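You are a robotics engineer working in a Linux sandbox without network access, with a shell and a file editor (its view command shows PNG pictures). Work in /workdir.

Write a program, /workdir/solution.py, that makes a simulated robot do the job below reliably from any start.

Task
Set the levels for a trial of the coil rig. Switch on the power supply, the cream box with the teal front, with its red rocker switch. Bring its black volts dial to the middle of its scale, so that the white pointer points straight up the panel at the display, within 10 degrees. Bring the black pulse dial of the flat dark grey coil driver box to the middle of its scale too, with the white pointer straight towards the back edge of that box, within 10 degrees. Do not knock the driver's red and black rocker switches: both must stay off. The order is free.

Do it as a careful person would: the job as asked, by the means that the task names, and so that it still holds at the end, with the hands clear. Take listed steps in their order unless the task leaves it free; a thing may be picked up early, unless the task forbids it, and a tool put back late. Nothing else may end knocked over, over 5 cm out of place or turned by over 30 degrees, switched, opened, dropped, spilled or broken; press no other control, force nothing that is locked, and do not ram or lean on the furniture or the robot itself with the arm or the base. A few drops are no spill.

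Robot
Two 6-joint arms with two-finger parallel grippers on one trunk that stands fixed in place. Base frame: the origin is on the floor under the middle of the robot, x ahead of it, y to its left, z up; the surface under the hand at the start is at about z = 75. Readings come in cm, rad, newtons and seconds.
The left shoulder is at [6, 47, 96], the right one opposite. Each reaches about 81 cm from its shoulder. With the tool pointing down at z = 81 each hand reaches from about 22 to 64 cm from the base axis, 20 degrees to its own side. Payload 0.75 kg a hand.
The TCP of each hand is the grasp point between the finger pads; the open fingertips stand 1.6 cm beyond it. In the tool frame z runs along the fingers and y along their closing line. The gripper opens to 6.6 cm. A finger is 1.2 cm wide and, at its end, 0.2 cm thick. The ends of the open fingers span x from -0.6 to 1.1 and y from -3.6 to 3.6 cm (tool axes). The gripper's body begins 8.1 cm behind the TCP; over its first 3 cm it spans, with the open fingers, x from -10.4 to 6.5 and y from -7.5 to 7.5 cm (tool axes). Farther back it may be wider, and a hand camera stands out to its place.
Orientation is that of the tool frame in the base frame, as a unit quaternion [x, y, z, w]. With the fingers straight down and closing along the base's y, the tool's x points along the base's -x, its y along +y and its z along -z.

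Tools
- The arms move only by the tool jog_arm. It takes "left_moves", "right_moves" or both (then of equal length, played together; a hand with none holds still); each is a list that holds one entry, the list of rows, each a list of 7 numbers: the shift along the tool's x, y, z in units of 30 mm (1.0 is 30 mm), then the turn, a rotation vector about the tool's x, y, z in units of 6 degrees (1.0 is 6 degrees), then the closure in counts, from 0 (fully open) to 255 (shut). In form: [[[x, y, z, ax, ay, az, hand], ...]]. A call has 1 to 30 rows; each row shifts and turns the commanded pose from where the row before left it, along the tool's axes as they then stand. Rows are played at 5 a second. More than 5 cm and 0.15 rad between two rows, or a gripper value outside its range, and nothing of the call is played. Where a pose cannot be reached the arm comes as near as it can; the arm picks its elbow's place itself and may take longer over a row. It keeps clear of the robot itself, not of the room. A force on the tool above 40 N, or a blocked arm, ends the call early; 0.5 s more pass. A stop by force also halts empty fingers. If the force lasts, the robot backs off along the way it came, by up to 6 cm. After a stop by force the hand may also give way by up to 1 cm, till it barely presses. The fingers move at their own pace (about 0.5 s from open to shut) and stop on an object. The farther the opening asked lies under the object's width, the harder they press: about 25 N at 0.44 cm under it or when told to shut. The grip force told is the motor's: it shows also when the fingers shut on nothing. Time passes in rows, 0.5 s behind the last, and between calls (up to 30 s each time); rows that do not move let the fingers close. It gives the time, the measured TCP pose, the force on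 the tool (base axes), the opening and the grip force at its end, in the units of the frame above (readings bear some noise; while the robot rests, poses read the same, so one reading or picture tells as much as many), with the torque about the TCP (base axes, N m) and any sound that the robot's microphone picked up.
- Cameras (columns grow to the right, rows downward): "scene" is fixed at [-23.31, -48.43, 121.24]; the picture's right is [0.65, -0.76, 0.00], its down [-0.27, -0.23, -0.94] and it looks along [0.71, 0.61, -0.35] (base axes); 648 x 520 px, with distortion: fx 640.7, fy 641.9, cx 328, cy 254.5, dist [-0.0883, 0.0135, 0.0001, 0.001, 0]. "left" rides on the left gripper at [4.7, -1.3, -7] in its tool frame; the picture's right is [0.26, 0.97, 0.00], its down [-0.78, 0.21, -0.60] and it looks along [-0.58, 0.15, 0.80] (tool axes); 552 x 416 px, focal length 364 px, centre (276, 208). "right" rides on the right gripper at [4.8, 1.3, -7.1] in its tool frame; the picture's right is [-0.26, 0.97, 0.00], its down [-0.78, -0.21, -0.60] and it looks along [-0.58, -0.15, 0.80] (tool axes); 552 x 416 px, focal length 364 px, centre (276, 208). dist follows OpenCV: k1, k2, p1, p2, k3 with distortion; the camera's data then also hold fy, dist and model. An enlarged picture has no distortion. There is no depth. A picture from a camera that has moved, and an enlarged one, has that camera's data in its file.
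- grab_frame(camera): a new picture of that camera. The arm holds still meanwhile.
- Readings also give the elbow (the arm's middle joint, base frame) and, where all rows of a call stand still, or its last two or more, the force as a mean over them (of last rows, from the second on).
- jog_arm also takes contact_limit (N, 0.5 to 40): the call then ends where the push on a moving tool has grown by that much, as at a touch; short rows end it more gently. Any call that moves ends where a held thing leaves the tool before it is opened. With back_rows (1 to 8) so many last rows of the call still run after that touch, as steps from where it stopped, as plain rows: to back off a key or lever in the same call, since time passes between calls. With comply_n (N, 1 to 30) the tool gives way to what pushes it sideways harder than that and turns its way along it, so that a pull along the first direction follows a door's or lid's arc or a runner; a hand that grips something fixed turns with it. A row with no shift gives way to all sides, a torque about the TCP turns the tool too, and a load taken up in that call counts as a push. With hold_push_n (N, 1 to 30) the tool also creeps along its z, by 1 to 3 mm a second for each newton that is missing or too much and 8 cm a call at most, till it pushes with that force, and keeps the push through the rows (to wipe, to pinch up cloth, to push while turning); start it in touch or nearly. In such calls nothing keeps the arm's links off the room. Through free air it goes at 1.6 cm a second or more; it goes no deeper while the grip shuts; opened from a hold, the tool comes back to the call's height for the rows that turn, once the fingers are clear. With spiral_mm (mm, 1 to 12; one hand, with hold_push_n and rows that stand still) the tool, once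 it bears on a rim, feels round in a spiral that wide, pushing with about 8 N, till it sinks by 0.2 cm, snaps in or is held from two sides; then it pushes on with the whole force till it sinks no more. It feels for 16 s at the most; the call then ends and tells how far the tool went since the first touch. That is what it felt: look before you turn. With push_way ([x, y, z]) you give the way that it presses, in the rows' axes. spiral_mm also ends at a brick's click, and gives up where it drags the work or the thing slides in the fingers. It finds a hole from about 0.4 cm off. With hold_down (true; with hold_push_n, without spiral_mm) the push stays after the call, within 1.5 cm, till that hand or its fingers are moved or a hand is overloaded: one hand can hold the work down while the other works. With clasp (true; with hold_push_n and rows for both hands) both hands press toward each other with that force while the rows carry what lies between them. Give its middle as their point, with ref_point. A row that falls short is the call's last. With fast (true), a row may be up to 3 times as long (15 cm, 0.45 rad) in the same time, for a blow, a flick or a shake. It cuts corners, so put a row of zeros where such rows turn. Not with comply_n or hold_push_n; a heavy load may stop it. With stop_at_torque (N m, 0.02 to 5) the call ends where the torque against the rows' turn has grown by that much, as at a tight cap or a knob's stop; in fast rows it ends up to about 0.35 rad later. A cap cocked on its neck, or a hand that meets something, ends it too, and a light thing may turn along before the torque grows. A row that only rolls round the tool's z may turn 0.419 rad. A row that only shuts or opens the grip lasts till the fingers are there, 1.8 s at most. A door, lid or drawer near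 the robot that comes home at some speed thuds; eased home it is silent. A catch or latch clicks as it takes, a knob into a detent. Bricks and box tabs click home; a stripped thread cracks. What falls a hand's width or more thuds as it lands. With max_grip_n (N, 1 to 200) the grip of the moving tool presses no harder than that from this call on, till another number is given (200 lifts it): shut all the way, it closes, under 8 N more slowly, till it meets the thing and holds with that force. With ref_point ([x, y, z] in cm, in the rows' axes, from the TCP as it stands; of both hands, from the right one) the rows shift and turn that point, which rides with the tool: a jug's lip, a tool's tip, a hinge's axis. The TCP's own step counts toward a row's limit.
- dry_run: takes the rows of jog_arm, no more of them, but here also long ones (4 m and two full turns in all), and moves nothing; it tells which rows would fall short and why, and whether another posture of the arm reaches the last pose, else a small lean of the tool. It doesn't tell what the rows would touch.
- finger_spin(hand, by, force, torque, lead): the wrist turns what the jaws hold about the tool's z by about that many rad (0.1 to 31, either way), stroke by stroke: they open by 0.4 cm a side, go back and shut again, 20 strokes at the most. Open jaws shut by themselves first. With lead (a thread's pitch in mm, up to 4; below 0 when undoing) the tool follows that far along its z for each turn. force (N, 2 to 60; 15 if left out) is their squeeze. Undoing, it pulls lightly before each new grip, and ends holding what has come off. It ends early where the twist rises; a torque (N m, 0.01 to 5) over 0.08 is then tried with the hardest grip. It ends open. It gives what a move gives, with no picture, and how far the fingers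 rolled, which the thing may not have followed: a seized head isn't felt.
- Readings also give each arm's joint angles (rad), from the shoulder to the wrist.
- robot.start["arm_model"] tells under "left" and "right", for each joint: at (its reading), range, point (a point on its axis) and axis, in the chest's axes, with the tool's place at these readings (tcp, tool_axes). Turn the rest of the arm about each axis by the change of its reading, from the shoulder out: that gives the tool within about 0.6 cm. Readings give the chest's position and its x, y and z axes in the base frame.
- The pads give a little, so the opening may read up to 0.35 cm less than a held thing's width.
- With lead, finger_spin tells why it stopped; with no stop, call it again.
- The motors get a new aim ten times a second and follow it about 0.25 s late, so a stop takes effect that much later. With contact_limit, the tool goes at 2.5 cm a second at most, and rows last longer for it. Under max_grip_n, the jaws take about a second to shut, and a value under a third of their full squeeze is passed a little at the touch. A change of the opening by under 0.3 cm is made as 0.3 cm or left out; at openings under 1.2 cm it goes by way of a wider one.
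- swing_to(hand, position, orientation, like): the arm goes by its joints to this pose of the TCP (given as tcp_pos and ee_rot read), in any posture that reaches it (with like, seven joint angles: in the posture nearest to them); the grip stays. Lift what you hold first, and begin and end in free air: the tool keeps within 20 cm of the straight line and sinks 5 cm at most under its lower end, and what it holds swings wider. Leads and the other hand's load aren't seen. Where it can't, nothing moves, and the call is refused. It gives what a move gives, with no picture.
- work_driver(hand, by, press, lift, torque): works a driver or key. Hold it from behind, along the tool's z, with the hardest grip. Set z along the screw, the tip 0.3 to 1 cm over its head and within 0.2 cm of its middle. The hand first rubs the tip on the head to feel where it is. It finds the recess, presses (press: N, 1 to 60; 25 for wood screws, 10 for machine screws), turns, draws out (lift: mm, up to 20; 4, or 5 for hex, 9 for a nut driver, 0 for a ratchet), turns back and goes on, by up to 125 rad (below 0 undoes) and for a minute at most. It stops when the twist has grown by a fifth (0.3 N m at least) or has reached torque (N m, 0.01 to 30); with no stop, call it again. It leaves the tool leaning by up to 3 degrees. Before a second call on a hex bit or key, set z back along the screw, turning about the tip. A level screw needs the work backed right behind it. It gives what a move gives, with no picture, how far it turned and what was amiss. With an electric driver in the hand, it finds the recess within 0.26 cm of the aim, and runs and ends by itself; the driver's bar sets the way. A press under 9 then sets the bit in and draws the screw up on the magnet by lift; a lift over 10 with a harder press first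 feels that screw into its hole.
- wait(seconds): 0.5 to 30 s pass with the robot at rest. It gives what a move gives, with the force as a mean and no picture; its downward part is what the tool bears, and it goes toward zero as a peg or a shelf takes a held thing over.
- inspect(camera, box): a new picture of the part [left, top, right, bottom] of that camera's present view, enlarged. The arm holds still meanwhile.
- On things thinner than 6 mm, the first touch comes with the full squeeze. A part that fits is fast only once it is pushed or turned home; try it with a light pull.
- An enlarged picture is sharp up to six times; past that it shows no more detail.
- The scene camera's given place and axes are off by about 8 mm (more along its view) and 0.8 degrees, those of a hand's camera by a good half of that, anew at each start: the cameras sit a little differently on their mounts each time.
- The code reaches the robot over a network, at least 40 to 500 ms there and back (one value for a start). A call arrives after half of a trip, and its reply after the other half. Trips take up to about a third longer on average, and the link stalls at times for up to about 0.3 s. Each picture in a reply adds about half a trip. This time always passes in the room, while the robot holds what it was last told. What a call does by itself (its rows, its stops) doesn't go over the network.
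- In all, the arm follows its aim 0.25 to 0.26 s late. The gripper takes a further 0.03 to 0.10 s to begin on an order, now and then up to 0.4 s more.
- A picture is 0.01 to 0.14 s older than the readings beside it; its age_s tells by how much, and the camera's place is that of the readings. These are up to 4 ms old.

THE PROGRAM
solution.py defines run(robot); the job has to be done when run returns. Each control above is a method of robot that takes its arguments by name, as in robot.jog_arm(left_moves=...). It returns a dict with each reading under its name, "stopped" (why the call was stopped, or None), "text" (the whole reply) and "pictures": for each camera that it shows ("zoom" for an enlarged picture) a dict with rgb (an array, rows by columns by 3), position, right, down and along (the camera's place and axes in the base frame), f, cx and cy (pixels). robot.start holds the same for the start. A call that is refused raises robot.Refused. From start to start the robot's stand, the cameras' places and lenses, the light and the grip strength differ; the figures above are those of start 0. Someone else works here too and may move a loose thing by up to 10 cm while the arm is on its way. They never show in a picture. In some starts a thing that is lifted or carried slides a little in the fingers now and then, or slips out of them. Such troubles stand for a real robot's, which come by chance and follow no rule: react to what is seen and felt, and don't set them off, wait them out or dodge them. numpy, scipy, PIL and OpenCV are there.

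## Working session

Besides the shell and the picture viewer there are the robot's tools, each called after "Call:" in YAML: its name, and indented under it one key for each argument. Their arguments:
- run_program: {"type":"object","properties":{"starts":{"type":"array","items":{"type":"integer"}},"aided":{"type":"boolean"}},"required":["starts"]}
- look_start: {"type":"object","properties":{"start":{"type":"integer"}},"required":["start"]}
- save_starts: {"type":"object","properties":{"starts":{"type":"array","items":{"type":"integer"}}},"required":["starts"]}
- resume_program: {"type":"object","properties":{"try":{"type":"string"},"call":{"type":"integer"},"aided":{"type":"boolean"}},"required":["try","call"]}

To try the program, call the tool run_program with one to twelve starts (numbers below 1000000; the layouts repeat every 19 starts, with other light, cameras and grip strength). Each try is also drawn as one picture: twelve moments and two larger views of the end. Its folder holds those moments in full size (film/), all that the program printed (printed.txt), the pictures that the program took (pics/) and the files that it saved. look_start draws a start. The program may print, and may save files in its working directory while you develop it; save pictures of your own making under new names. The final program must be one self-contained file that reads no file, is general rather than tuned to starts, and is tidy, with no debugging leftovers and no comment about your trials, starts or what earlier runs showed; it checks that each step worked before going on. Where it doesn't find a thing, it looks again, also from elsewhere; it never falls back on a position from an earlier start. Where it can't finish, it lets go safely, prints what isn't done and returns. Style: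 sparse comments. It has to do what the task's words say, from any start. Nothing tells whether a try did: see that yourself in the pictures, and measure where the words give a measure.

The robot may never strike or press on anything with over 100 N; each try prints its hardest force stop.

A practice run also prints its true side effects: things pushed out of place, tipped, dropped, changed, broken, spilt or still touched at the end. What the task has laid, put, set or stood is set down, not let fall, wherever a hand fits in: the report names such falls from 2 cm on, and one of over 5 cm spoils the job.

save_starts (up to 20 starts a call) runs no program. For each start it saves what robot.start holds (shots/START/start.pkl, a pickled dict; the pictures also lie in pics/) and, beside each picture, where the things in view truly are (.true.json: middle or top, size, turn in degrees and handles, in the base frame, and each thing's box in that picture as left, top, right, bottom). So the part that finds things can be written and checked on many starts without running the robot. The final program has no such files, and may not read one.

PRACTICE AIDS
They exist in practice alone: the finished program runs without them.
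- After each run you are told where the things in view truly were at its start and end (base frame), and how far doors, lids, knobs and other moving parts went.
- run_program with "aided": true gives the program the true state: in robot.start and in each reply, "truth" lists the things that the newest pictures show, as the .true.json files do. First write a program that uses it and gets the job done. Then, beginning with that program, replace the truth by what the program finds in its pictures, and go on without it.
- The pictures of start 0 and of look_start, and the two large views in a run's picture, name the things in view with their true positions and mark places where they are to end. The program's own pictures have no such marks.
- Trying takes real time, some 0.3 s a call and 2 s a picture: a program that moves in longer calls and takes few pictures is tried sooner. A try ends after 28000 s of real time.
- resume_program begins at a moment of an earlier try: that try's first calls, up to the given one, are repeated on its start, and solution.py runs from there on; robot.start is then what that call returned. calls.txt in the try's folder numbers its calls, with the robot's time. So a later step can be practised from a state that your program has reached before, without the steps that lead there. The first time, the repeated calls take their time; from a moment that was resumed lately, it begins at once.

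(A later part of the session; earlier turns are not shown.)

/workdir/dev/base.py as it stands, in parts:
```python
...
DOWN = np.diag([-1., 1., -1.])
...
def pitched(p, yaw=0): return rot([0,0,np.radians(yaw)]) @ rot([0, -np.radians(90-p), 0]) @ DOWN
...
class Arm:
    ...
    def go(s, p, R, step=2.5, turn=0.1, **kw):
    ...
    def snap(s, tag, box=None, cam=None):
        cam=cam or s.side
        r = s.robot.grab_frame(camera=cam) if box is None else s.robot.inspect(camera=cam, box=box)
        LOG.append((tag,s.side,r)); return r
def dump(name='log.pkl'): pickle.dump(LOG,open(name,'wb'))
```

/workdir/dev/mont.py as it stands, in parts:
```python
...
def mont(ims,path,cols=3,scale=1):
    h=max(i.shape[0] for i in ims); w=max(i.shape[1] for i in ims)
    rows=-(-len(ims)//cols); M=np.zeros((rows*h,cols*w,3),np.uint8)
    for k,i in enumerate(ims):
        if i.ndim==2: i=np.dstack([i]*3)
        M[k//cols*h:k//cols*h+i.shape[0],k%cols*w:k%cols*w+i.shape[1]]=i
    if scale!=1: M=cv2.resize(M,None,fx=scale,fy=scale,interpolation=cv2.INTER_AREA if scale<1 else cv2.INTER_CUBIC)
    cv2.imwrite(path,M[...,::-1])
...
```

View /workdir/pics/a.png

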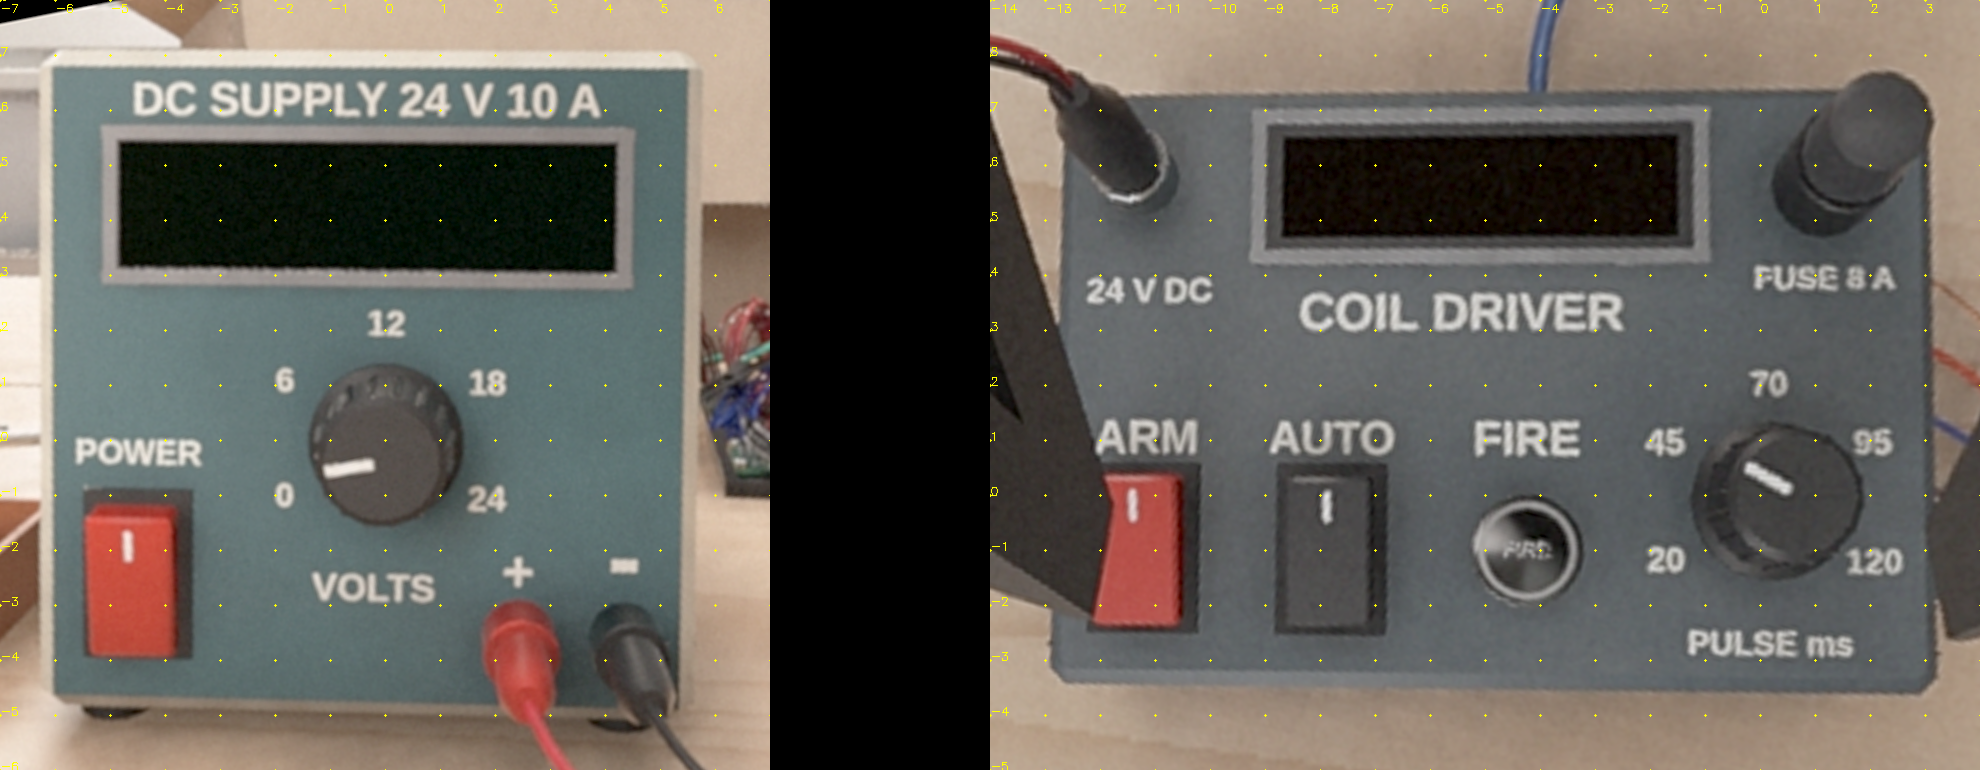

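```bash
cd /workdir; cat > dev/e2.py <<'E'
def run(robot):
    L,R=Arm(robot,'left'),Arm(robot,'right')
    T={t['name']:t for t in robot.start['truth']}
    V=np.array(T['volts dial']['pivot']); D=np.array(T['pulse dial']['pivot'])
    def both(A,tag,pt,half):
        r=A.snap(tag); p=r['pictures'][A.side]
        q=np.array([p['right'],p['down'],p['along']])@(pt-p['position']); u=q[:2]/q[2]*p['f']+[p['cx'],p['cy']]
        h=min(half/q[2]*p['f'],200); c=np.clip(u,[h*1.327,h],[552-h*1.327,416-h])
        A.snap(tag+'z',[int(c[0]-h*1.327),int(c[1]-h),int(c[0]+h*1.327),int(c[1]+h)])
    for k,(d,p,y) in enumerate([((-9,3,18),95,0),((2,4,12),120,0),((-2,1,10),90,0),((-1,0,6),90,0),((0,0,4),90,0),((-5,2,9),80,-40),((-5,0,9),80,40),((-8,3,7),60,0)]):
        R.go(D+d,pitched(p,y)); both(R,f'r{k}',D+[2,5 if k<2 else 2,0],7)
    R.go([38,-26,92],DOWN)
    R.go([34,-22,84],pitched(115))
    for g in (0,90,150,255,0):
        R.grip=g; R.go(R.cp,R.cR); R.snap(f'fr{g}')
    R.go([38,-28,95],DOWN)
    L.go([33,10,95],DOWN); L.go([33,10,84],pitched(115))
    for g in (0,90,150,255,0):
        L.grip=g; L.go(L.cp,L.cR); L.snap(f'fl{g}')
    L.go([33,8,93],DOWN)
    for k,(d,p,y) in enumerate([((-14,1,12),65,0),((-12,0,4),42,0),((-8,0,1.5),35,0),((-5.5,0,1),35,0),((-4,0,.7),35,0),((-7,6,3),40,-35),((-8,0,4),42,0),((-8,-4,4),42,20),((-6,0,11),72,0)]):
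        L.go(V+d,pitched(p,y)); both(L,f'l{k}',V+[0,.4,1],7.5)
    L.go([36,8,95],DOWN)
    dump()
E
cat dev/base.py dev/e2.py > solution.py
```

```text
(no output)
```

Call:
run_program:
  starts: [0,4,5,7]
  aided: true

```text
start 0: the program ran to its end; ended at 54 s after 78 calls; force stops 0; side effects: none; picture: runs/003_start0/film.png
truly, at the start (base frame, cm): supply power switch middle [46.1, 10.1, 78.0], turned to 8.0 degrees (shut 8.0, open -8.0); volts dial middle [45.6, 5.6, 80.5], turned to -100.0 degrees (shut -120.0, open 120.0); pulse dial middle [44.4, -24.0, 80.5], turned to -60.0 degrees (shut -120.0, open 120.0); arm switch middle [43.5, -12.8, 80.0], turned to 8.0 degrees (shut 8.0, open -8.0); auto switch middle [43.5, -16.2, 80.0], turned to 8.0 degrees (shut 8.0, open -8.0); sensor circuit board middle [43.0, 17.5, 75.8], turned -90.0 degrees; soldering iron middle [50.4, 25.5, 79.0], turned -90.0 degrees; bench power supply middle [52.9, 6.0, 81.2], turned -90.0 degrees; banana plug middle [44.8, 3.2, 77.0], turned -90.0 degrees; brass ball middle [51.0, 16.0, 75.9], turned -90.0 degrees; spare steel ball middle [51.0, 19.0, 75.9], turned -90.0 degrees; banana plug middle [44.8, 1.3, 77.0], turned -90.0 degrees; ball tray middle [52.5, 17.5, 76.0], turned -90.0 degrees; fire button middle [43.5, -19.7, 79.7], slid to -0.0 (shut 0.0, open 0.2); spare steel ball middle [54.0, 16.0, 75.9], turned -90.0 degrees; small steel ball middle [54.0, 19.0, 75.7], turned -90.0 degrees
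truly, at the end (base frame, cm): supply power switch middle [46.1, 10.1, 78.0], turned to 8.0 degrees (shut 8.0, open -8.0); volts dial middle [45.6, 5.6, 80.5], turned to -100.0 degrees (shut -120.0, open 120.0); pulse dial middle [44.4, -24.0, 80.5], turned to -60.0 degrees (shut -120.0, open 120.0); arm switch middle [43.5, -12.8, 80.0], turned to 8.0 degrees (shut 8.0, open -8.0); auto switch middle [43.5, -16.2, 80.0], turned to 8.0 degrees (shut 8.0, open -8.0); fuse carrier middle [50.1, -25.0, 81.3], turned -90.0 degrees; fire button middle [43.5, -19.7, 79.7], slid to -0.0 (shut 0.0, open 0.2); banana plug middle [44.8, 3.2, 77.0], turned -90.0 degrees; banana plug middle [44.8, 1.3, 77.0], turned -90.0 degrees; coil driver middle [46.5, -19.0, 78.1], turned -90.0 degrees; sensor circuit board middle [43.0, 17.5, 75.8], turned -90.0 degrees; bench power supply middle [52.9, 6.0, 81.2], turned -90.0 degrees; power lead middle [46.8, -5.1, 78.6]; power lead middle [47.0, -6.2, 78.8]; driver power plug middle [50.3, -12.6, 81.7], turned -90.0 degrees; brass ball middle [51.0, 16.0, 75.9], turned -90.0 degrees
truly, parts that move: supply power switch turns from 8 (shut) to -8 (open) degrees: 8 at the start, 8 to 8 on the way, 8 at the end; volts dial turns from -120 (shut) to 120 (open) degrees: -100 at the start, -100 to -100 on the way, -100 at the end; pulse dial turns from -120 (shut) to 120 (open) degrees: -60 at the start, -60 to -60 on the way, -60 at the end; arm switch turns from 8 (shut) to -8 (open) degrees: 8 at the start, 8 to 8 on the way, 8 at the end; auto switch turns from 8 (shut) to -8 (open) degrees: 8 at the start, 8 to 8 on the way, 8 at the end; fire button slides from 0 (shut) to 2 (open) mm: -0 at the start, -0 to -0 on the way, -0 at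 the end; pliers handle turns from 0 (shut) to 30 (open) degrees: 0 at the start, 0 to 0 on the way, 0 at the end
. -22.  84.] err [0.   0.24 0.37] rerr [ 0.36 -0.51  0.04] F [-8.7, -6.3, 0.2] w 2.7 None []
right t 23.6 cmd [ 34. -22.  84.] err [0.01 0.25 0.37] rerr [ 0.36 -0.51  0.04] F [-7.6, -6.4, 0.8] w 0.0 None []
right t 24.9 cmd [ 34. -22.  84.] err [0.02 0.26 0.38] rerr [ 0.36 -0.51  0.04] F [-8.6, -7.1, 1.5] w 6.55 None []
right t 26.8 cmd [ 38. -28.  95.] err [-0.1   0.11 -0.58] rerr [-0.23  1.38  0.34] F [13.5, 9.2, 1.1] w 6.55 None []
left t 28.2 cmd [33. 10. 95.] err [ 0.22 -0.05  0.89] rerr [-0.57 -0.34  0.11] F [2.9, -3.3, 6.3] w 6.61 None []
left t 29.7 cmd [33. 10. 84.] err [-0.08  0.07  0.35] rerr [ 0.22 -0.87 -0.05] F [-14.6, 13.9, 0.1] w 6.61 None []
left t 30.5 cmd [33. 10. 84.] err [-0.08  0.05  0.33] rerr [ 0.11 -0.76 -0.02] F [-14.2, 13.7, 2.4] w 6.61 None []
left t 31.6 cmd [33. 10. 84.] err [-0.04  0.04  0.35] rerr [-0.16 -0.65 -0.2 ] F [-9.8, 8.4, 2.4] w 4.3 None []
left t 32.6 cmd [33. 10. 84.] err [-0.06  0.02  0.24] rerr [-0.02 -0.29 -0.11] F [-15.2, 14.3, 0.7] w 2.7 None []
left t 33.7 cmd [33. 10. 84.] err [-0.04  0.02  0.24] rerr [-0.02 -0.29 -0.11] F [-8.2, 8.9, 1.4] w 0.0 None []
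left t 35.8 cmd [33. 10. 84.] err [-0.03  0.01  0.23] rerr [-0.02 -0.29 -0.11] F [3.3, -3.2, 0.2] w 6.61 None []
left t 37.5 cmd [33.  8. 93.] err [ 0.13  0.08 -1.06] rerr [0.92 0.8  0.11] F [13.3, -17.5, 0.6] w 6.61 None []
left t 39.1 cmd [32.5  6.6 92.5] err [ 0.09  0.11 -0.98] rerr [1.21 0.76 0.38] F [7.6, -17.5, -1.4] w 6.61 None []
left t 40.8 cmd [34.5  5.6 84.5] err [ 0.28 -0.1   0.75] rerr [-1.01 -0.16  0.3 ] F [1.4, -2.9, 4.5] w 6.61 None []
left t 42.1 cmd [38.5  5.6 82. ] err [-0.17  0.14  0.46] rerr [ 0.05  0.08 -0.1 ] F [-5.8, 13.1, 6.0] w 6.61 None []
left t 43.3 cmd [41.   5.6 81.5] err [-0.06  0.27  0.5 ] rerr [-0.16 -0.28  0.3 ] F [-6.6, 13.2, 5.7] w 6.61 None []
left t 44.3 cmd [42.5  5.6 81.2] err [-0.07  0.21  0.52] rerr [-0.16 -0.18  0.31] F [-8.3, 12.9, 5.9] w 6.61 None []
left t 46.5 cmd [39.5 11.6 83.5] err [ 0.   -0.13 -0.73] rerr [0.57 0.29 0.42] F [7.0, -10.1, -10.1] w 6.61 None []
left t 48.6 cmd [38.5  5.6 84.5] err [0.13 0.19 0.4 ] rerr [-0.16 -0.52 -0.2 ] F [-5.6, 15.1, 3.4] w 6.61 None []
left t 50.2 cmd [38.5  1.6 84.5] err [0.13 0.17 0.38] rerr [ 0.02 -0.65 -0.26] F [-7.0, 20.1, 3.3] w 6.61 None []
left t 52.4 cmd [40.5  5.6 91.5] err [-0.29  0.23 -1.91] rerr [ 1.77  0.75 -0.18] F [-1.4, 1.9, -8.2] w 6.61 None []
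left t 54.0 cmd [36.  8. 95.] err [-0.07  0.   -1.64] rerr [1.72 0.57 0.23] F [-0.8, -1.9, -7.3] w 6.61 None []

start 4: the program ran to its end; ended at 84 s after 78 calls; force stops 0; side effects: none; picture: runs/003_start4/film.png
truly, at the start (base frame, cm): supply power switch middle [56.1, 10.1, 78.0], turned to 8.0 degrees (shut 8.0, open -8.0); volts dial middle [55.6, 5.6, 80.5], turned to -100.0 degrees (shut -120.0, open 120.0); pulse dial middle [54.4, -24.0, 80.5], turned to -60.0 degrees (shut -120.0, open 120.0); arm switch middle [53.5, -12.8, 80.0], turned to 8.0 degrees (shut 8.0, open -8.0); auto switch middle [53.5, -16.2, 80.0], turned to 8.0 degrees (shut 8.0, open -8.0); fire button middle [53.5, -19.7, 79.7], slid to -0.0 (shut 0.0, open 0.2); sensor circuit board middle [53.0, 17.5, 75.8], turned -90.0 degrees; banana plug middle [54.8, 3.2, 77.0], turned -90.0 degrees; banana plug middle [54.8, 1.3, 77.0], turned -90.0 degrees; driver power plug middle [60.3, -12.6, 81.7], turned -90.0 degrees; coil driver middle [56.5, -19.0, 78.1], turned -90.0 degrees; soldering iron middle [60.4, 25.5, 79.0], turned -90.0 degrees; power lead middle [57.0, -6.1, 78.8]; power lead middle [56.8, -5.1, 78.6]; fuse carrier middle [60.1, -25.0, 81.3], turned -90.0 degrees; bench power supply middle [62.9, 6.0, 81.2], turned -90.0 degrees
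truly, at the end (base frame, cm): supply power switch middle [56.1, 10.1, 78.0], turned to 8.0 degrees (shut 8.0, open -8.0); volts dial middle [55.6, 5.6, 80.5], turned to -100.0 degrees (shut -120.0, open 120.0); pulse dial middle [54.4, -24.0, 80.5], turned to -60.0 degrees (shut -120.0, open 120.0); arm switch middle [53.5, -12.8, 80.0], turned to 8.0 degrees (shut 8.0, open -8.0); auto switch middle [53.5, -16.2, 80.0], turned to 8.0 degrees (shut 8.0, open -8.0); banana plug middle [54.8, 3.2, 77.0], turned -90.0 degrees; banana plug middle [54.8, 1.3, 77.0], turned -90.0 degrees; sensor circuit board middle [53.0, 17.5, 75.8], turned -90.0 degrees; fire button middle [53.5, -19.7, 79.7], slid to -0.0 (shut 0.0, open 0.2); power lead middle [56.8, -5.1, 78.6]; power lead middle [57.0, -6.1, 78.8]; bench power supply middle [62.9, 6.0, 81.2], turned -90.0 degrees; fuse carrier middle [60.1, -25.0, 81.3], turned -90.0 degrees; coil driver middle [56.5, -19.0, 78.1], turned -90.0 degrees; soldering iron middle [60.4, 25.5, 79.0], turned -90.0 degrees; driver power plug middle [60.3, -12.6, 81.7], turned -90.0 degrees
truly, parts that move: supply power switch turns from 8 (shut) to -8 (open) degrees: 8 at the start, 8 to 8 on the way, 8 at the end; volts dial turns from -120 (shut) to 120 (open) degrees: -100 at the start, -100 to -100 on the way, -100 at the end; pulse dial turns from -120 (shut) to 120 (open) degrees: -60 at the start, -60 to -60 on the way, -60 at the end; arm switch turns from 8 (shut) to -8 (open) degrees: 8 at the start, 8 to 8 on the way, 8 at the end; auto switch turns from 8 (shut) to -8 (open) degrees: 8 at the start, 8 to 8 on the way, 8 at the end; fire button slides from 0 (shut) to 2 (open) mm: -0 at the start, -0 to -0 on the way, -0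 at the end; pliers handle turns from 0 (shut) to 30 (open) degrees: 0 at the start, 0 to 0 on the way, 0 at the end
39 -0.41 -1.23] rerr [  0.36 -11.79   0.04] F [-5.1, -3.5, 3.9] w 2.69 None []
right t 36.2 cmd [ 34. -22.  84.] err [-3.34 -0.44 -1.27] rerr [  0.27 -11.9    0.17] F [-9.5, -7.9, 2.5] w 0.0 None []
right t 39.1 cmd [ 34. -22.  84.] err [-3.34 -0.43 -1.27] rerr [  0.27 -11.9    0.17] F [3.2, 2.5, -0.2] w 6.59 None []
right t 41.8 cmd [ 38. -28.  95.] err [-5.69 -0.32 -1.36] rerr [ -0.23 -11.02   0.23] F [11.0, 10.1, 1.8] w 6.59 None []
left t 43.2 cmd [33. 10. 95.] err [-0.1   0.54  0.24] rerr [ 0.11 -0.11  0.  ] F [-9.9, 14.3, -2.1] w 6.59 None []
left t 45.1 cmd [33. 10. 84.] err [-0.03  0.03  0.27] rerr [-0.25 -0.76 -0.06] F [-14.8, 14.5, -0.3] w 6.59 None []
left t 46.2 cmd [33. 10. 84.] err [-0.03 -0.01  0.23] rerr [-0.22 -0.4   0.05] F [-14.3, 14.3, 1.4] w 6.59 None []
left t 48.0 cmd [33. 10. 84.] err [-0.01 -0.01  0.26] rerr [-0.11 -0.29  0.02] F [-14.8, 14.2, 1.2] w 4.29 None []
left t 49.8 cmd [33. 10. 84.] err [ 0.02 -0.02  0.26] rerr [-0.14 -0.29 -0.09] F [-7.7, 8.6, 2.4] w 2.69 None []
left t 51.7 cmd [33. 10. 84.] err [ 0.01 -0.02  0.28] rerr [-0.14 -0.18 -0.09] F [-13.8, 14.1, 0.8] w 0.0 None []
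left t 53.6 cmd [33. 10. 84.] err [ 0.05 -0.06  0.25] rerr [-0.25 -0.4  -0.06] F [0.0, 0.8, 3.5] w 6.59 None []
left t 56.1 cmd [33.  8. 93.] err [ 0.16  0.16 -1.11] rerr [1.03 0.8  0.23] F [12.7, -18.3, 0.5] w 6.59 None []
left t 57.9 cmd [42.5  6.6 92.5] err [-0.27  0.27  0.17] rerr [0.11 0.63 0.02] F [-11.4, 15.9, -1.2] w 6.59 None []
left t 60.9 cmd [44.5  5.6 84.5] err [0.34 0.02 0.9 ] rerr [-0.79 -0.16  0.65] F [2.0, -4.1, 4.9] w 6.59 None []
left t 63.3 cmd [48.5  5.6 82. ] err [-0.11  0.3   0.25] rerr [0.1  0.08 0.31] F [-9.7, 13.1, 5.9] w 6.59 None []
left t 65.7 cmd [51.   5.6 81.5] err [-0.13  0.07  0.29] rerr [ 0.1  -0.03  0.05] F [-11.5, 14.7, 5.3] w 6.59 None []
left t 67.8 cmd [52.5  5.6 81.2] err [-0.1   0.1   0.29] rerr [ 0.1  -0.03  0.05] F [-12.7, 13.9, 6.8] w 6.59 None []
left t 71.2 cmd [49.5 11.6 83.5] err [-0.05 -0.11 -1.22] rerr [0.04 0.99 0.59] F [10.2, -8.8, -10.2] w 6.59 None []
left t 74.6 cmd [48.5  5.6 84.5] err [0.06 0.09 0.2 ] rerr [-0.26 -0.16  0.01] F [-9.7, 17.1, 3.4] w 6.59 None []
left t 77.5 cmd [48.5  1.6 84.5] err [0.3 0.1 0.2] rerr [-0.18 -0.06 -0.05] F [-14.9, 27.8, 2.2] w 6.59 None []
left t 80.8 cmd [50.5  5.6 91.5] err [-0.26  0.12 -2.39] rerr [1.83 1.2  0.17] F [-2.5, 3.6, -7.9] w 6.59 None []
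left t 84.2 cmd [36.  8. 95.] err [ 0.48  0.02 -1.27] rerr [0.92 0.34 0.11] F [14.5, -18.3, -0.5] w 6.59 None []

start 5: the program ran to its end; ended at 53 s after 78 calls; force stops 0; side effects: none; picture: runs/003_start5/film.png
truly, at the start (base frame, cm): supply power switch middle [51.1, 10.1, 78.0], turned to 8.0 degrees (shut 8.0, open -8.0); volts dial middle [50.6, 5.6, 80.5], turned to -100.0 degrees (shut -120.0, open 120.0); pulse dial middle [49.4, -24.0, 80.5], turned to -60.0 degrees (shut -120.0, open 120.0); arm switch middle [48.5, -12.8, 80.0], turned to 8.0 degrees (shut 8.0, open -8.0); auto switch middle [48.5, -16.2, 80.0], turned to 8.0 degrees (shut 8.0, open -8.0); fire button middle [48.5, -19.7, 79.7], slid to -0.0 (shut 0.0, open 0.2); fuse carrier middle [55.1, -25.0, 81.3], turned -90.0 degrees; coil driver middle [51.5, -19.0, 78.1], turned -90.0 degrees; driver power plug middle [55.3, -12.6, 81.7], turned -90.0 degrees; power lead middle [52.0, -6.1, 78.8]; power lead middle [51.8, -5.1, 78.6]; sensor circuit board middle [48.0, 17.5, 75.8], turned -90.0 degrees; soldering iron middle [55.4, 25.5, 79.0], turned -90.0 degrees; pliers handle middle [59.4, -33.5, 75.5], turned to 0.0 degrees (shut 0.0, open 30.0); long-nose pliers middle [58.0, -36.6, 75.5], turned -176.0 degrees; banana plug middle [49.8, 3.2, 77.0], turned -90.0 degrees
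truly, at the end (base frame, cm): supply power switch middle [51.1, 10.1, 78.0], turned to 8.0 degrees (shut 8.0, open -8.0); volts dial middle [50.6, 5.6, 80.5], turned to -100.0 degrees (shut -120.0, open 120.0); pulse dial middle [49.4, -24.0, 80.5], turned to -60.0 degrees (shut -120.0, open 120.0); arm switch middle [48.5, -12.8, 80.0], turned to 8.0 degrees (shut 8.0, open -8.0); auto switch middle [48.5, -16.2, 80.0], turned to 8.0 degrees (shut 8.0, open -8.0); fire button middle [48.5, -19.7, 79.7], slid to -0.0 (shut 0.0, open 0.2); banana plug middle [49.8, 3.2, 77.0], turned -90.0 degrees; banana plug middle [49.8, 1.3, 77.0], turned -90.0 degrees; fuse carrier middle [55.1, -25.0, 81.3], turned -90.0 degrees; sensor circuit board middle [48.0, 17.5, 75.8], turned -90.0 degrees; coil driver middle [51.5, -19.0, 78.1], turned -90.0 degrees; power lead middle [51.8, -5.1, 78.6]; bench power supply middle [57.9, 6.0, 81.2], turned -90.0 degrees; power lead middle [52.0, -6.1, 78.8]; brass ball middle [56.0, 16.0, 75.9], turned -90.0 degrees; driver power plug middle [55.3, -12.6, 81.7], turned -90.0 degrees
truly, parts that move: supply power switch turns from 8 (shut) to -8 (open) degrees: 8 at the start, 8 to 8 on the way, 8 at the end; volts dial turns from -120 (shut) to 120 (open) degrees: -100 at the start, -100 to -100 on the way, -100 at the end; pulse dial turns from -120 (shut) to 120 (open) degrees: -60 at the start, -60 to -60 on the way, -60 at the end; arm switch turns from 8 (shut) to -8 (open) degrees: 8 at the start, 8 to 8 on the way, 8 at the end; auto switch turns from 8 (shut) to -8 (open) degrees: 8 at the start, 8 to 8 on the way, 8 at the end; fire button slides from 0 (shut) to 2 (open) mm: -0 at the start, -0 to -0 on the way, -0 at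 the end; pliers handle turns from 0 (shut) to 30 (open) degrees: 0 at the start, 0 to 0 on the way, 0 at the end; heat dial turns from -120 (shut) to 120 (open) degrees: -60 at the start, -60 to -60 on the way, -60 at the end
 [ 34. -22.  84.] err [-0.99 -0.26  0.  ] rerr [ 0.31 -4.49 -0.19] F [-11.7, -8.2, 1.2] w 2.7 None []
right t 23.1 cmd [ 34. -22.  84.] err [-0.99 -0.24  0.02] rerr [ 0.31 -4.49 -0.19] F [-3.9, -3.2, 1.9] w 0.0 None []
right t 24.4 cmd [ 34. -22.  84.] err [-0.99 -0.23  0.02] rerr [ 0.31 -4.49 -0.19] F [-3.7, -3.9, 2.3] w 6.58 None []
right t 26.4 cmd [ 38. -28.  95.] err [-2.06 -0.08 -0.54] rerr [-0.57 -3.09  0.23] F [12.7, 8.8, 0.3] w 6.58 None []
left t 27.9 cmd [33. 10. 95.] err [-0.08  0.4   0.41] rerr [ 0.23  0.   -0.34] F [-10.2, 14.5, -1.8] w 6.61 None []
left t 29.5 cmd [33. 10. 84.] err [0.01 0.05 0.36] rerr [ 0.22 -0.76 -0.05] F [-15.2, 14.5, 0.7] w 6.61 None []
left t 30.2 cmd [33. 10. 84.] err [0.   0.04 0.3 ] rerr [ 0.11 -0.51 -0.02] F [-14.8, 14.2, 1.2] w 6.61 None []
left t 31.3 cmd [33. 10. 84.] err [0.03 0.01 0.33] rerr [-0.22 -0.4   0.05] F [-12.8, 13.1, 1.4] w 4.29 None []
left t 32.4 cmd [33. 10. 84.] err [0.04 0.   0.29] rerr [-0.22 -0.4   0.05] F [-13.3, 13.4, 1.5] w 2.7 None []
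left t 33.4 cmd [33. 10. 84.] err [0.04 0.   0.31] rerr [-0.14 -0.29 -0.09] F [-14.6, 13.9, 1.5] w 0.0 None []
left t 34.7 cmd [33. 10. 84.] err [0.03 0.01 0.33] rerr [-0.14 -0.29 -0.09] F [-12.9, 13.5, -0.1] w 6.61 None []
left t 36.4 cmd [33.  8. 93.] err [-0.06  0.14 -1.19] rerr [1.49 1.26 0.23] F [11.2, -14.6, -1.1] w 6.61 None []
left t 37.9 cmd [37.5  6.6 92.5] err [-0.02  0.13 -0.83] rerr [1.17 0.65 0.02] F [9.2, -15.6, 0.3] w 6.61 None []
left t 39.6 cmd [39.5  5.6 84.5] err [ 0.26 -0.15  0.91] rerr [-0.85 -0.41  0.5 ] F [1.6, -3.4, 5.6] w 6.61 None []
left t 40.8 cmd [43.5  5.6 82. ] err [-0.21  0.06  0.36] rerr [0.25 0.33 0.26] F [-7.6, 13.5, 5.1] w 6.61 None []
left t 42.0 cmd [46.   5.6 81.5] err [-0.15  0.18  0.42] rerr [0.09 0.08 0.57] F [-9.5, 13.4, 6.6] w 6.61 None []
left t 43.0 cmd [47.5  5.6 81.2] err [-0.18  0.15  0.45] rerr [ 0.1  -0.03  0.31] F [-9.5, 12.9, 6.3] w 6.61 None []
left t 45.1 cmd [44.5 11.6 83.5] err [ 0.   -0.16 -1.09] rerr [0.5  0.58 0.48] F [8.3, -10.3, -11.2] w 6.61 None []
left t 47.4 cmd [43.5  5.6 84.5] err [0.12 0.1  0.43] rerr [-0.06 -0.16 -0.15] F [-7.5, 15.6, 2.8] w 6.61 None []
left t 49.0 cmd [43.5  1.6 84.5] err [0.22 0.07 0.28] rerr [ 0.14 -0.42 -0.05] F [-9.9, 24.1, 3.1] w 6.61 None []
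left t 51.2 cmd [45.5  5.6 91.5] err [-0.28  0.08 -2.16] rerr [1.62 0.98 0.02] F [-1.5, 1.3, -9.4] w 6.61 None []
left t 53.0 cmd [36.  8. 95.] err [ 0.41 -0.07 -1.35] rerr [1.15 0.23 0.34] F [15.3, -18.2, -0.1] w 6.61 None []

start 7: the program ran to its end; ended at 59 s after 78 calls; force stops 0; side effects: none; picture: runs/003_start7/film.png
truly, at the start (base frame, cm): supply power switch middle [56.1, 10.1, 78.0], turned to 8.0 degrees (shut 8.0, open -8.0); volts dial middle [55.6, 5.6, 80.5], turned to -100.0 degrees (shut -120.0, open 120.0); pulse dial middle [54.4, -24.0, 80.5], turned to -60.0 degrees (shut -120.0, open 120.0); arm switch middle [53.5, -12.8, 80.0], turned to 8.0 degrees (shut 8.0, open -8.0); auto switch middle [53.5, -16.2, 80.0], turned to 8.0 degrees (shut 8.0, open -8.0); fire button middle [53.5, -19.7, 79.7], slid to -0.0 (shut 0.0, open 0.2); sensor circuit board middle [53.0, 17.5, 75.8], turned -90.0 degrees; coil driver middle [56.5, -19.0, 78.1], turned -90.0 degrees; driver power plug middle [60.3, -12.6, 81.7], turned -90.0 degrees; fuse carrier middle [60.1, -25.0, 81.3], turned -90.0 degrees; power lead middle [57.0, -6.2, 78.8]; banana plug middle [54.8, 3.2, 77.0], turned -90.0 degrees; power lead middle [56.8, -5.1, 78.6]; soldering iron middle [60.4, 25.5, 79.0], turned -90.0 degrees; banana plug middle [54.8, 1.3, 77.0], turned -90.0 degrees; bench power supply middle [62.9, 6.0, 81.2], turned -90.0 degrees
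truly, at the end (base frame, cm): supply power switch middle [56.1, 10.1, 78.0], turned to 8.0 degrees (shut 8.0, open -8.0); volts dial middle [55.6, 5.6, 80.5], turned to -100.0 degrees (shut -120.0, open 120.0); pulse dial middle [54.4, -24.0, 80.5], turned to -60.0 degrees (shut -120.0, open 120.0); arm switch middle [53.5, -12.8, 80.0], turned to 8.0 degrees (shut 8.0, open -8.0); auto switch middle [53.5, -16.2, 80.0], turned to 8.0 degrees (shut 8.0, open -8.0); banana plug middle [54.8, 3.2, 77.0], turned -90.0 degrees; banana plug middle [54.8, 1.3, 77.0], turned -90.0 degrees; sensor circuit board middle [53.0, 17.5, 75.8], turned -90.0 degrees; fire button middle [53.5, -19.7, 79.7], slid to -0.0 (shut 0.0, open 0.2); power lead middle [56.8, -5.1, 78.6]; power lead middle [57.0, -6.2, 78.8]; bench power supply middle [62.9, 6.0, 81.2], turned -90.0 degrees; soldering iron middle [60.4, 25.5, 79.0], turned -90.0 degrees; fuse carrier middle [60.1, -25.0, 81.3], turned -90.0 degrees; coil driver middle [56.5, -19.0, 78.1], turned -90.0 degrees; brass ball middle [61.0, 16.0, 75.9], turned -90.0 degrees
truly, parts that move: supply power switch turns from 8 (shut) to -8 (open) degrees: 8 at the start, 8 to 8 on the way, 8 at the end; volts dial turns from -120 (shut) to 120 (open) degrees: -100 at the start, -100 to -100 on the way, -100 at the end; pulse dial turns from -120 (shut) to 120 (open) degrees: -60 at the start, -60 to -60 on the way, -60 at the end; arm switch turns from 8 (shut) to -8 (open) degrees: 8 at the start, 8 to 8 on the way, 8 at the end; auto switch turns from 8 (shut) to -8 (open) degrees: 8 at the start, 8 to 8 on the way, 8 at the end; fire button slides from 0 (shut) to 2 (open) mm: -0 at the start, -0 to -0 on the way, -0 at the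 end; pliers handle turns from 0 (shut) to 30 (open) degrees: 0 at the start, 0 to 0 on the way, 0 at the end
1.27] rerr [  0.16 -12.26   0.2 ] F [-3.6, -3.7, 2.9] w 2.7 None []
right t 25.6 cmd [ 34. -22.  84.] err [-3.25 -0.41 -1.31] rerr [  0.14 -12.14   0.09] F [-11.4, -7.8, 0.5] w 0.0 None []
right t 27.0 cmd [ 34. -22.  84.] err [-3.23 -0.32 -1.3 ] rerr [  0.25 -12.14   0.06] F [-7.3, -4.2, 0.8] w 6.61 None []
right t 29.0 cmd [ 38. -28.  95.] err [-5.7  -0.19 -1.3 ] rerr [ -0.11 -11.25   0.23] F [8.0, 9.4, 1.3] w 6.61 None []
left t 30.4 cmd [33. 10. 95.] err [ 0.12  0.08 -1.05] rerr [1.37 1.03 0.11] F [13.3, -17.4, 0.7] w 6.61 None []
left t 32.1 cmd [33. 10. 84.] err [0.   0.02 0.39] rerr [ 0.   -0.87  0.  ] F [-13.8, 14.6, 1.1] w 6.61 None []
left t 32.9 cmd [33. 10. 84.] err [-0.01 -0.02  0.37] rerr [-0.11 -0.76  0.02] F [-14.6, 14.2, 0.6] w 6.61 None []
left t 34.1 cmd [33. 10. 84.] err [ 0.01 -0.04  0.34] rerr [-0.36 -0.4  -0.04] F [-14.3, 14.5, 0.7] w 4.29 None []
left t 35.3 cmd [33. 10. 84.] err [ 0.   -0.04  0.36] rerr [-0.36 -0.4  -0.04] F [-12.0, 10.5, 0.3] w 2.7 None []
left t 36.5 cmd [33. 10. 84.] err [ 0.02 -0.04  0.36] rerr [-0.36 -0.4  -0.04] F [-10.7, 10.2, 0.4] w 0.0 None []
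left t 37.9 cmd [33. 10. 84.] err [ 0.03 -0.05  0.36] rerr [-0.36 -0.4  -0.04] F [-11.0, 10.3, 2.6] w 6.61 None []
left t 39.7 cmd [33.  8. 93.] err [-0.02  0.03 -1.16] rerr [1.15 1.15 0.23] F [13.1, -16.7, 0.8] w 6.61 None []
left t 41.4 cmd [42.5  6.6 92.5] err [-0.32  0.17  0.47] rerr [0.2  0.29 0.16] F [-10.2, 14.8, -0.7] w 6.61 None []
left t 43.3 cmd [44.5  5.6 84.5] err [ 0.18 -0.1   0.93] rerr [-0.95 -0.31  0.45] F [1.3, -3.3, 6.3] w 6.61 None []
left t 44.7 cmd [48.5  5.6 82. ] err [-0.32  0.13  0.48] rerr [0.1  0.08 0.31] F [-10.0, 13.2, 6.3] w 6.61 None []
left t 46.1 cmd [51.   5.6 81.5] err [-0.18  0.11  0.52] rerr [-0.05 -0.44  0.1 ] F [-10.3, 14.6, 6.1] w 6.61 None []
left t 47.3 cmd [52.5  5.6 81.2] err [-0.18  0.13  0.47] rerr [ 0.05 -0.44  0.15] F [-11.2, 14.1, 5.4] w 6.61 None []
left t 49.9 cmd [49.5 11.6 83.5] err [-0.25 -0.03 -1.31] rerr [ 0.8   1.08 -0.1 ] F [11.4, -9.9, -10.5] w 6.61 None []
left t 52.3 cmd [48.5  5.6 84.5] err [0.03 0.18 0.47] rerr [-0.27 -0.16 -0.24] F [-10.1, 16.5, 3.0] w 6.61 None []
left t 54.1 cmd [48.5  1.6 84.5] err [0.19 0.13 0.47] rerr [-0.29 -0.08 -0.34] F [-13.8, 25.8, 2.2] w 6.61 None []
left t 56.5 cmd [50.5  5.6 91.5] err [-0.23  0.08 -2.3 ] rerr [ 1.75  1.2  -0.07] F [-0.9, 1.2, -8.2] w 6.61 None []
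left t 58.9 cmd [36.  8. 95.] err [ 0.24 -0.07 -1.27] rerr [0.8  0.34 0.  ] F [14.1, -17.8, -0.4] w 6.61 None []
```

```bash
cd /workdir; python3 - <<'E'
import sys,pickle,cv2,numpy as np
sys.path.insert(0,'dev'); from mont import mont
L={t:list(r['pictures'].values())[0]['rgb'] for t,s,r in pickle.load(open('runs/003_start0/log.pkl','rb'))}
mont([L[t] for t in ['fl0','fl90','fl255','r4','r5','r7','l4','l5z','l8z']],'pics/a.png',3)
E
```

```text
(no output)
```

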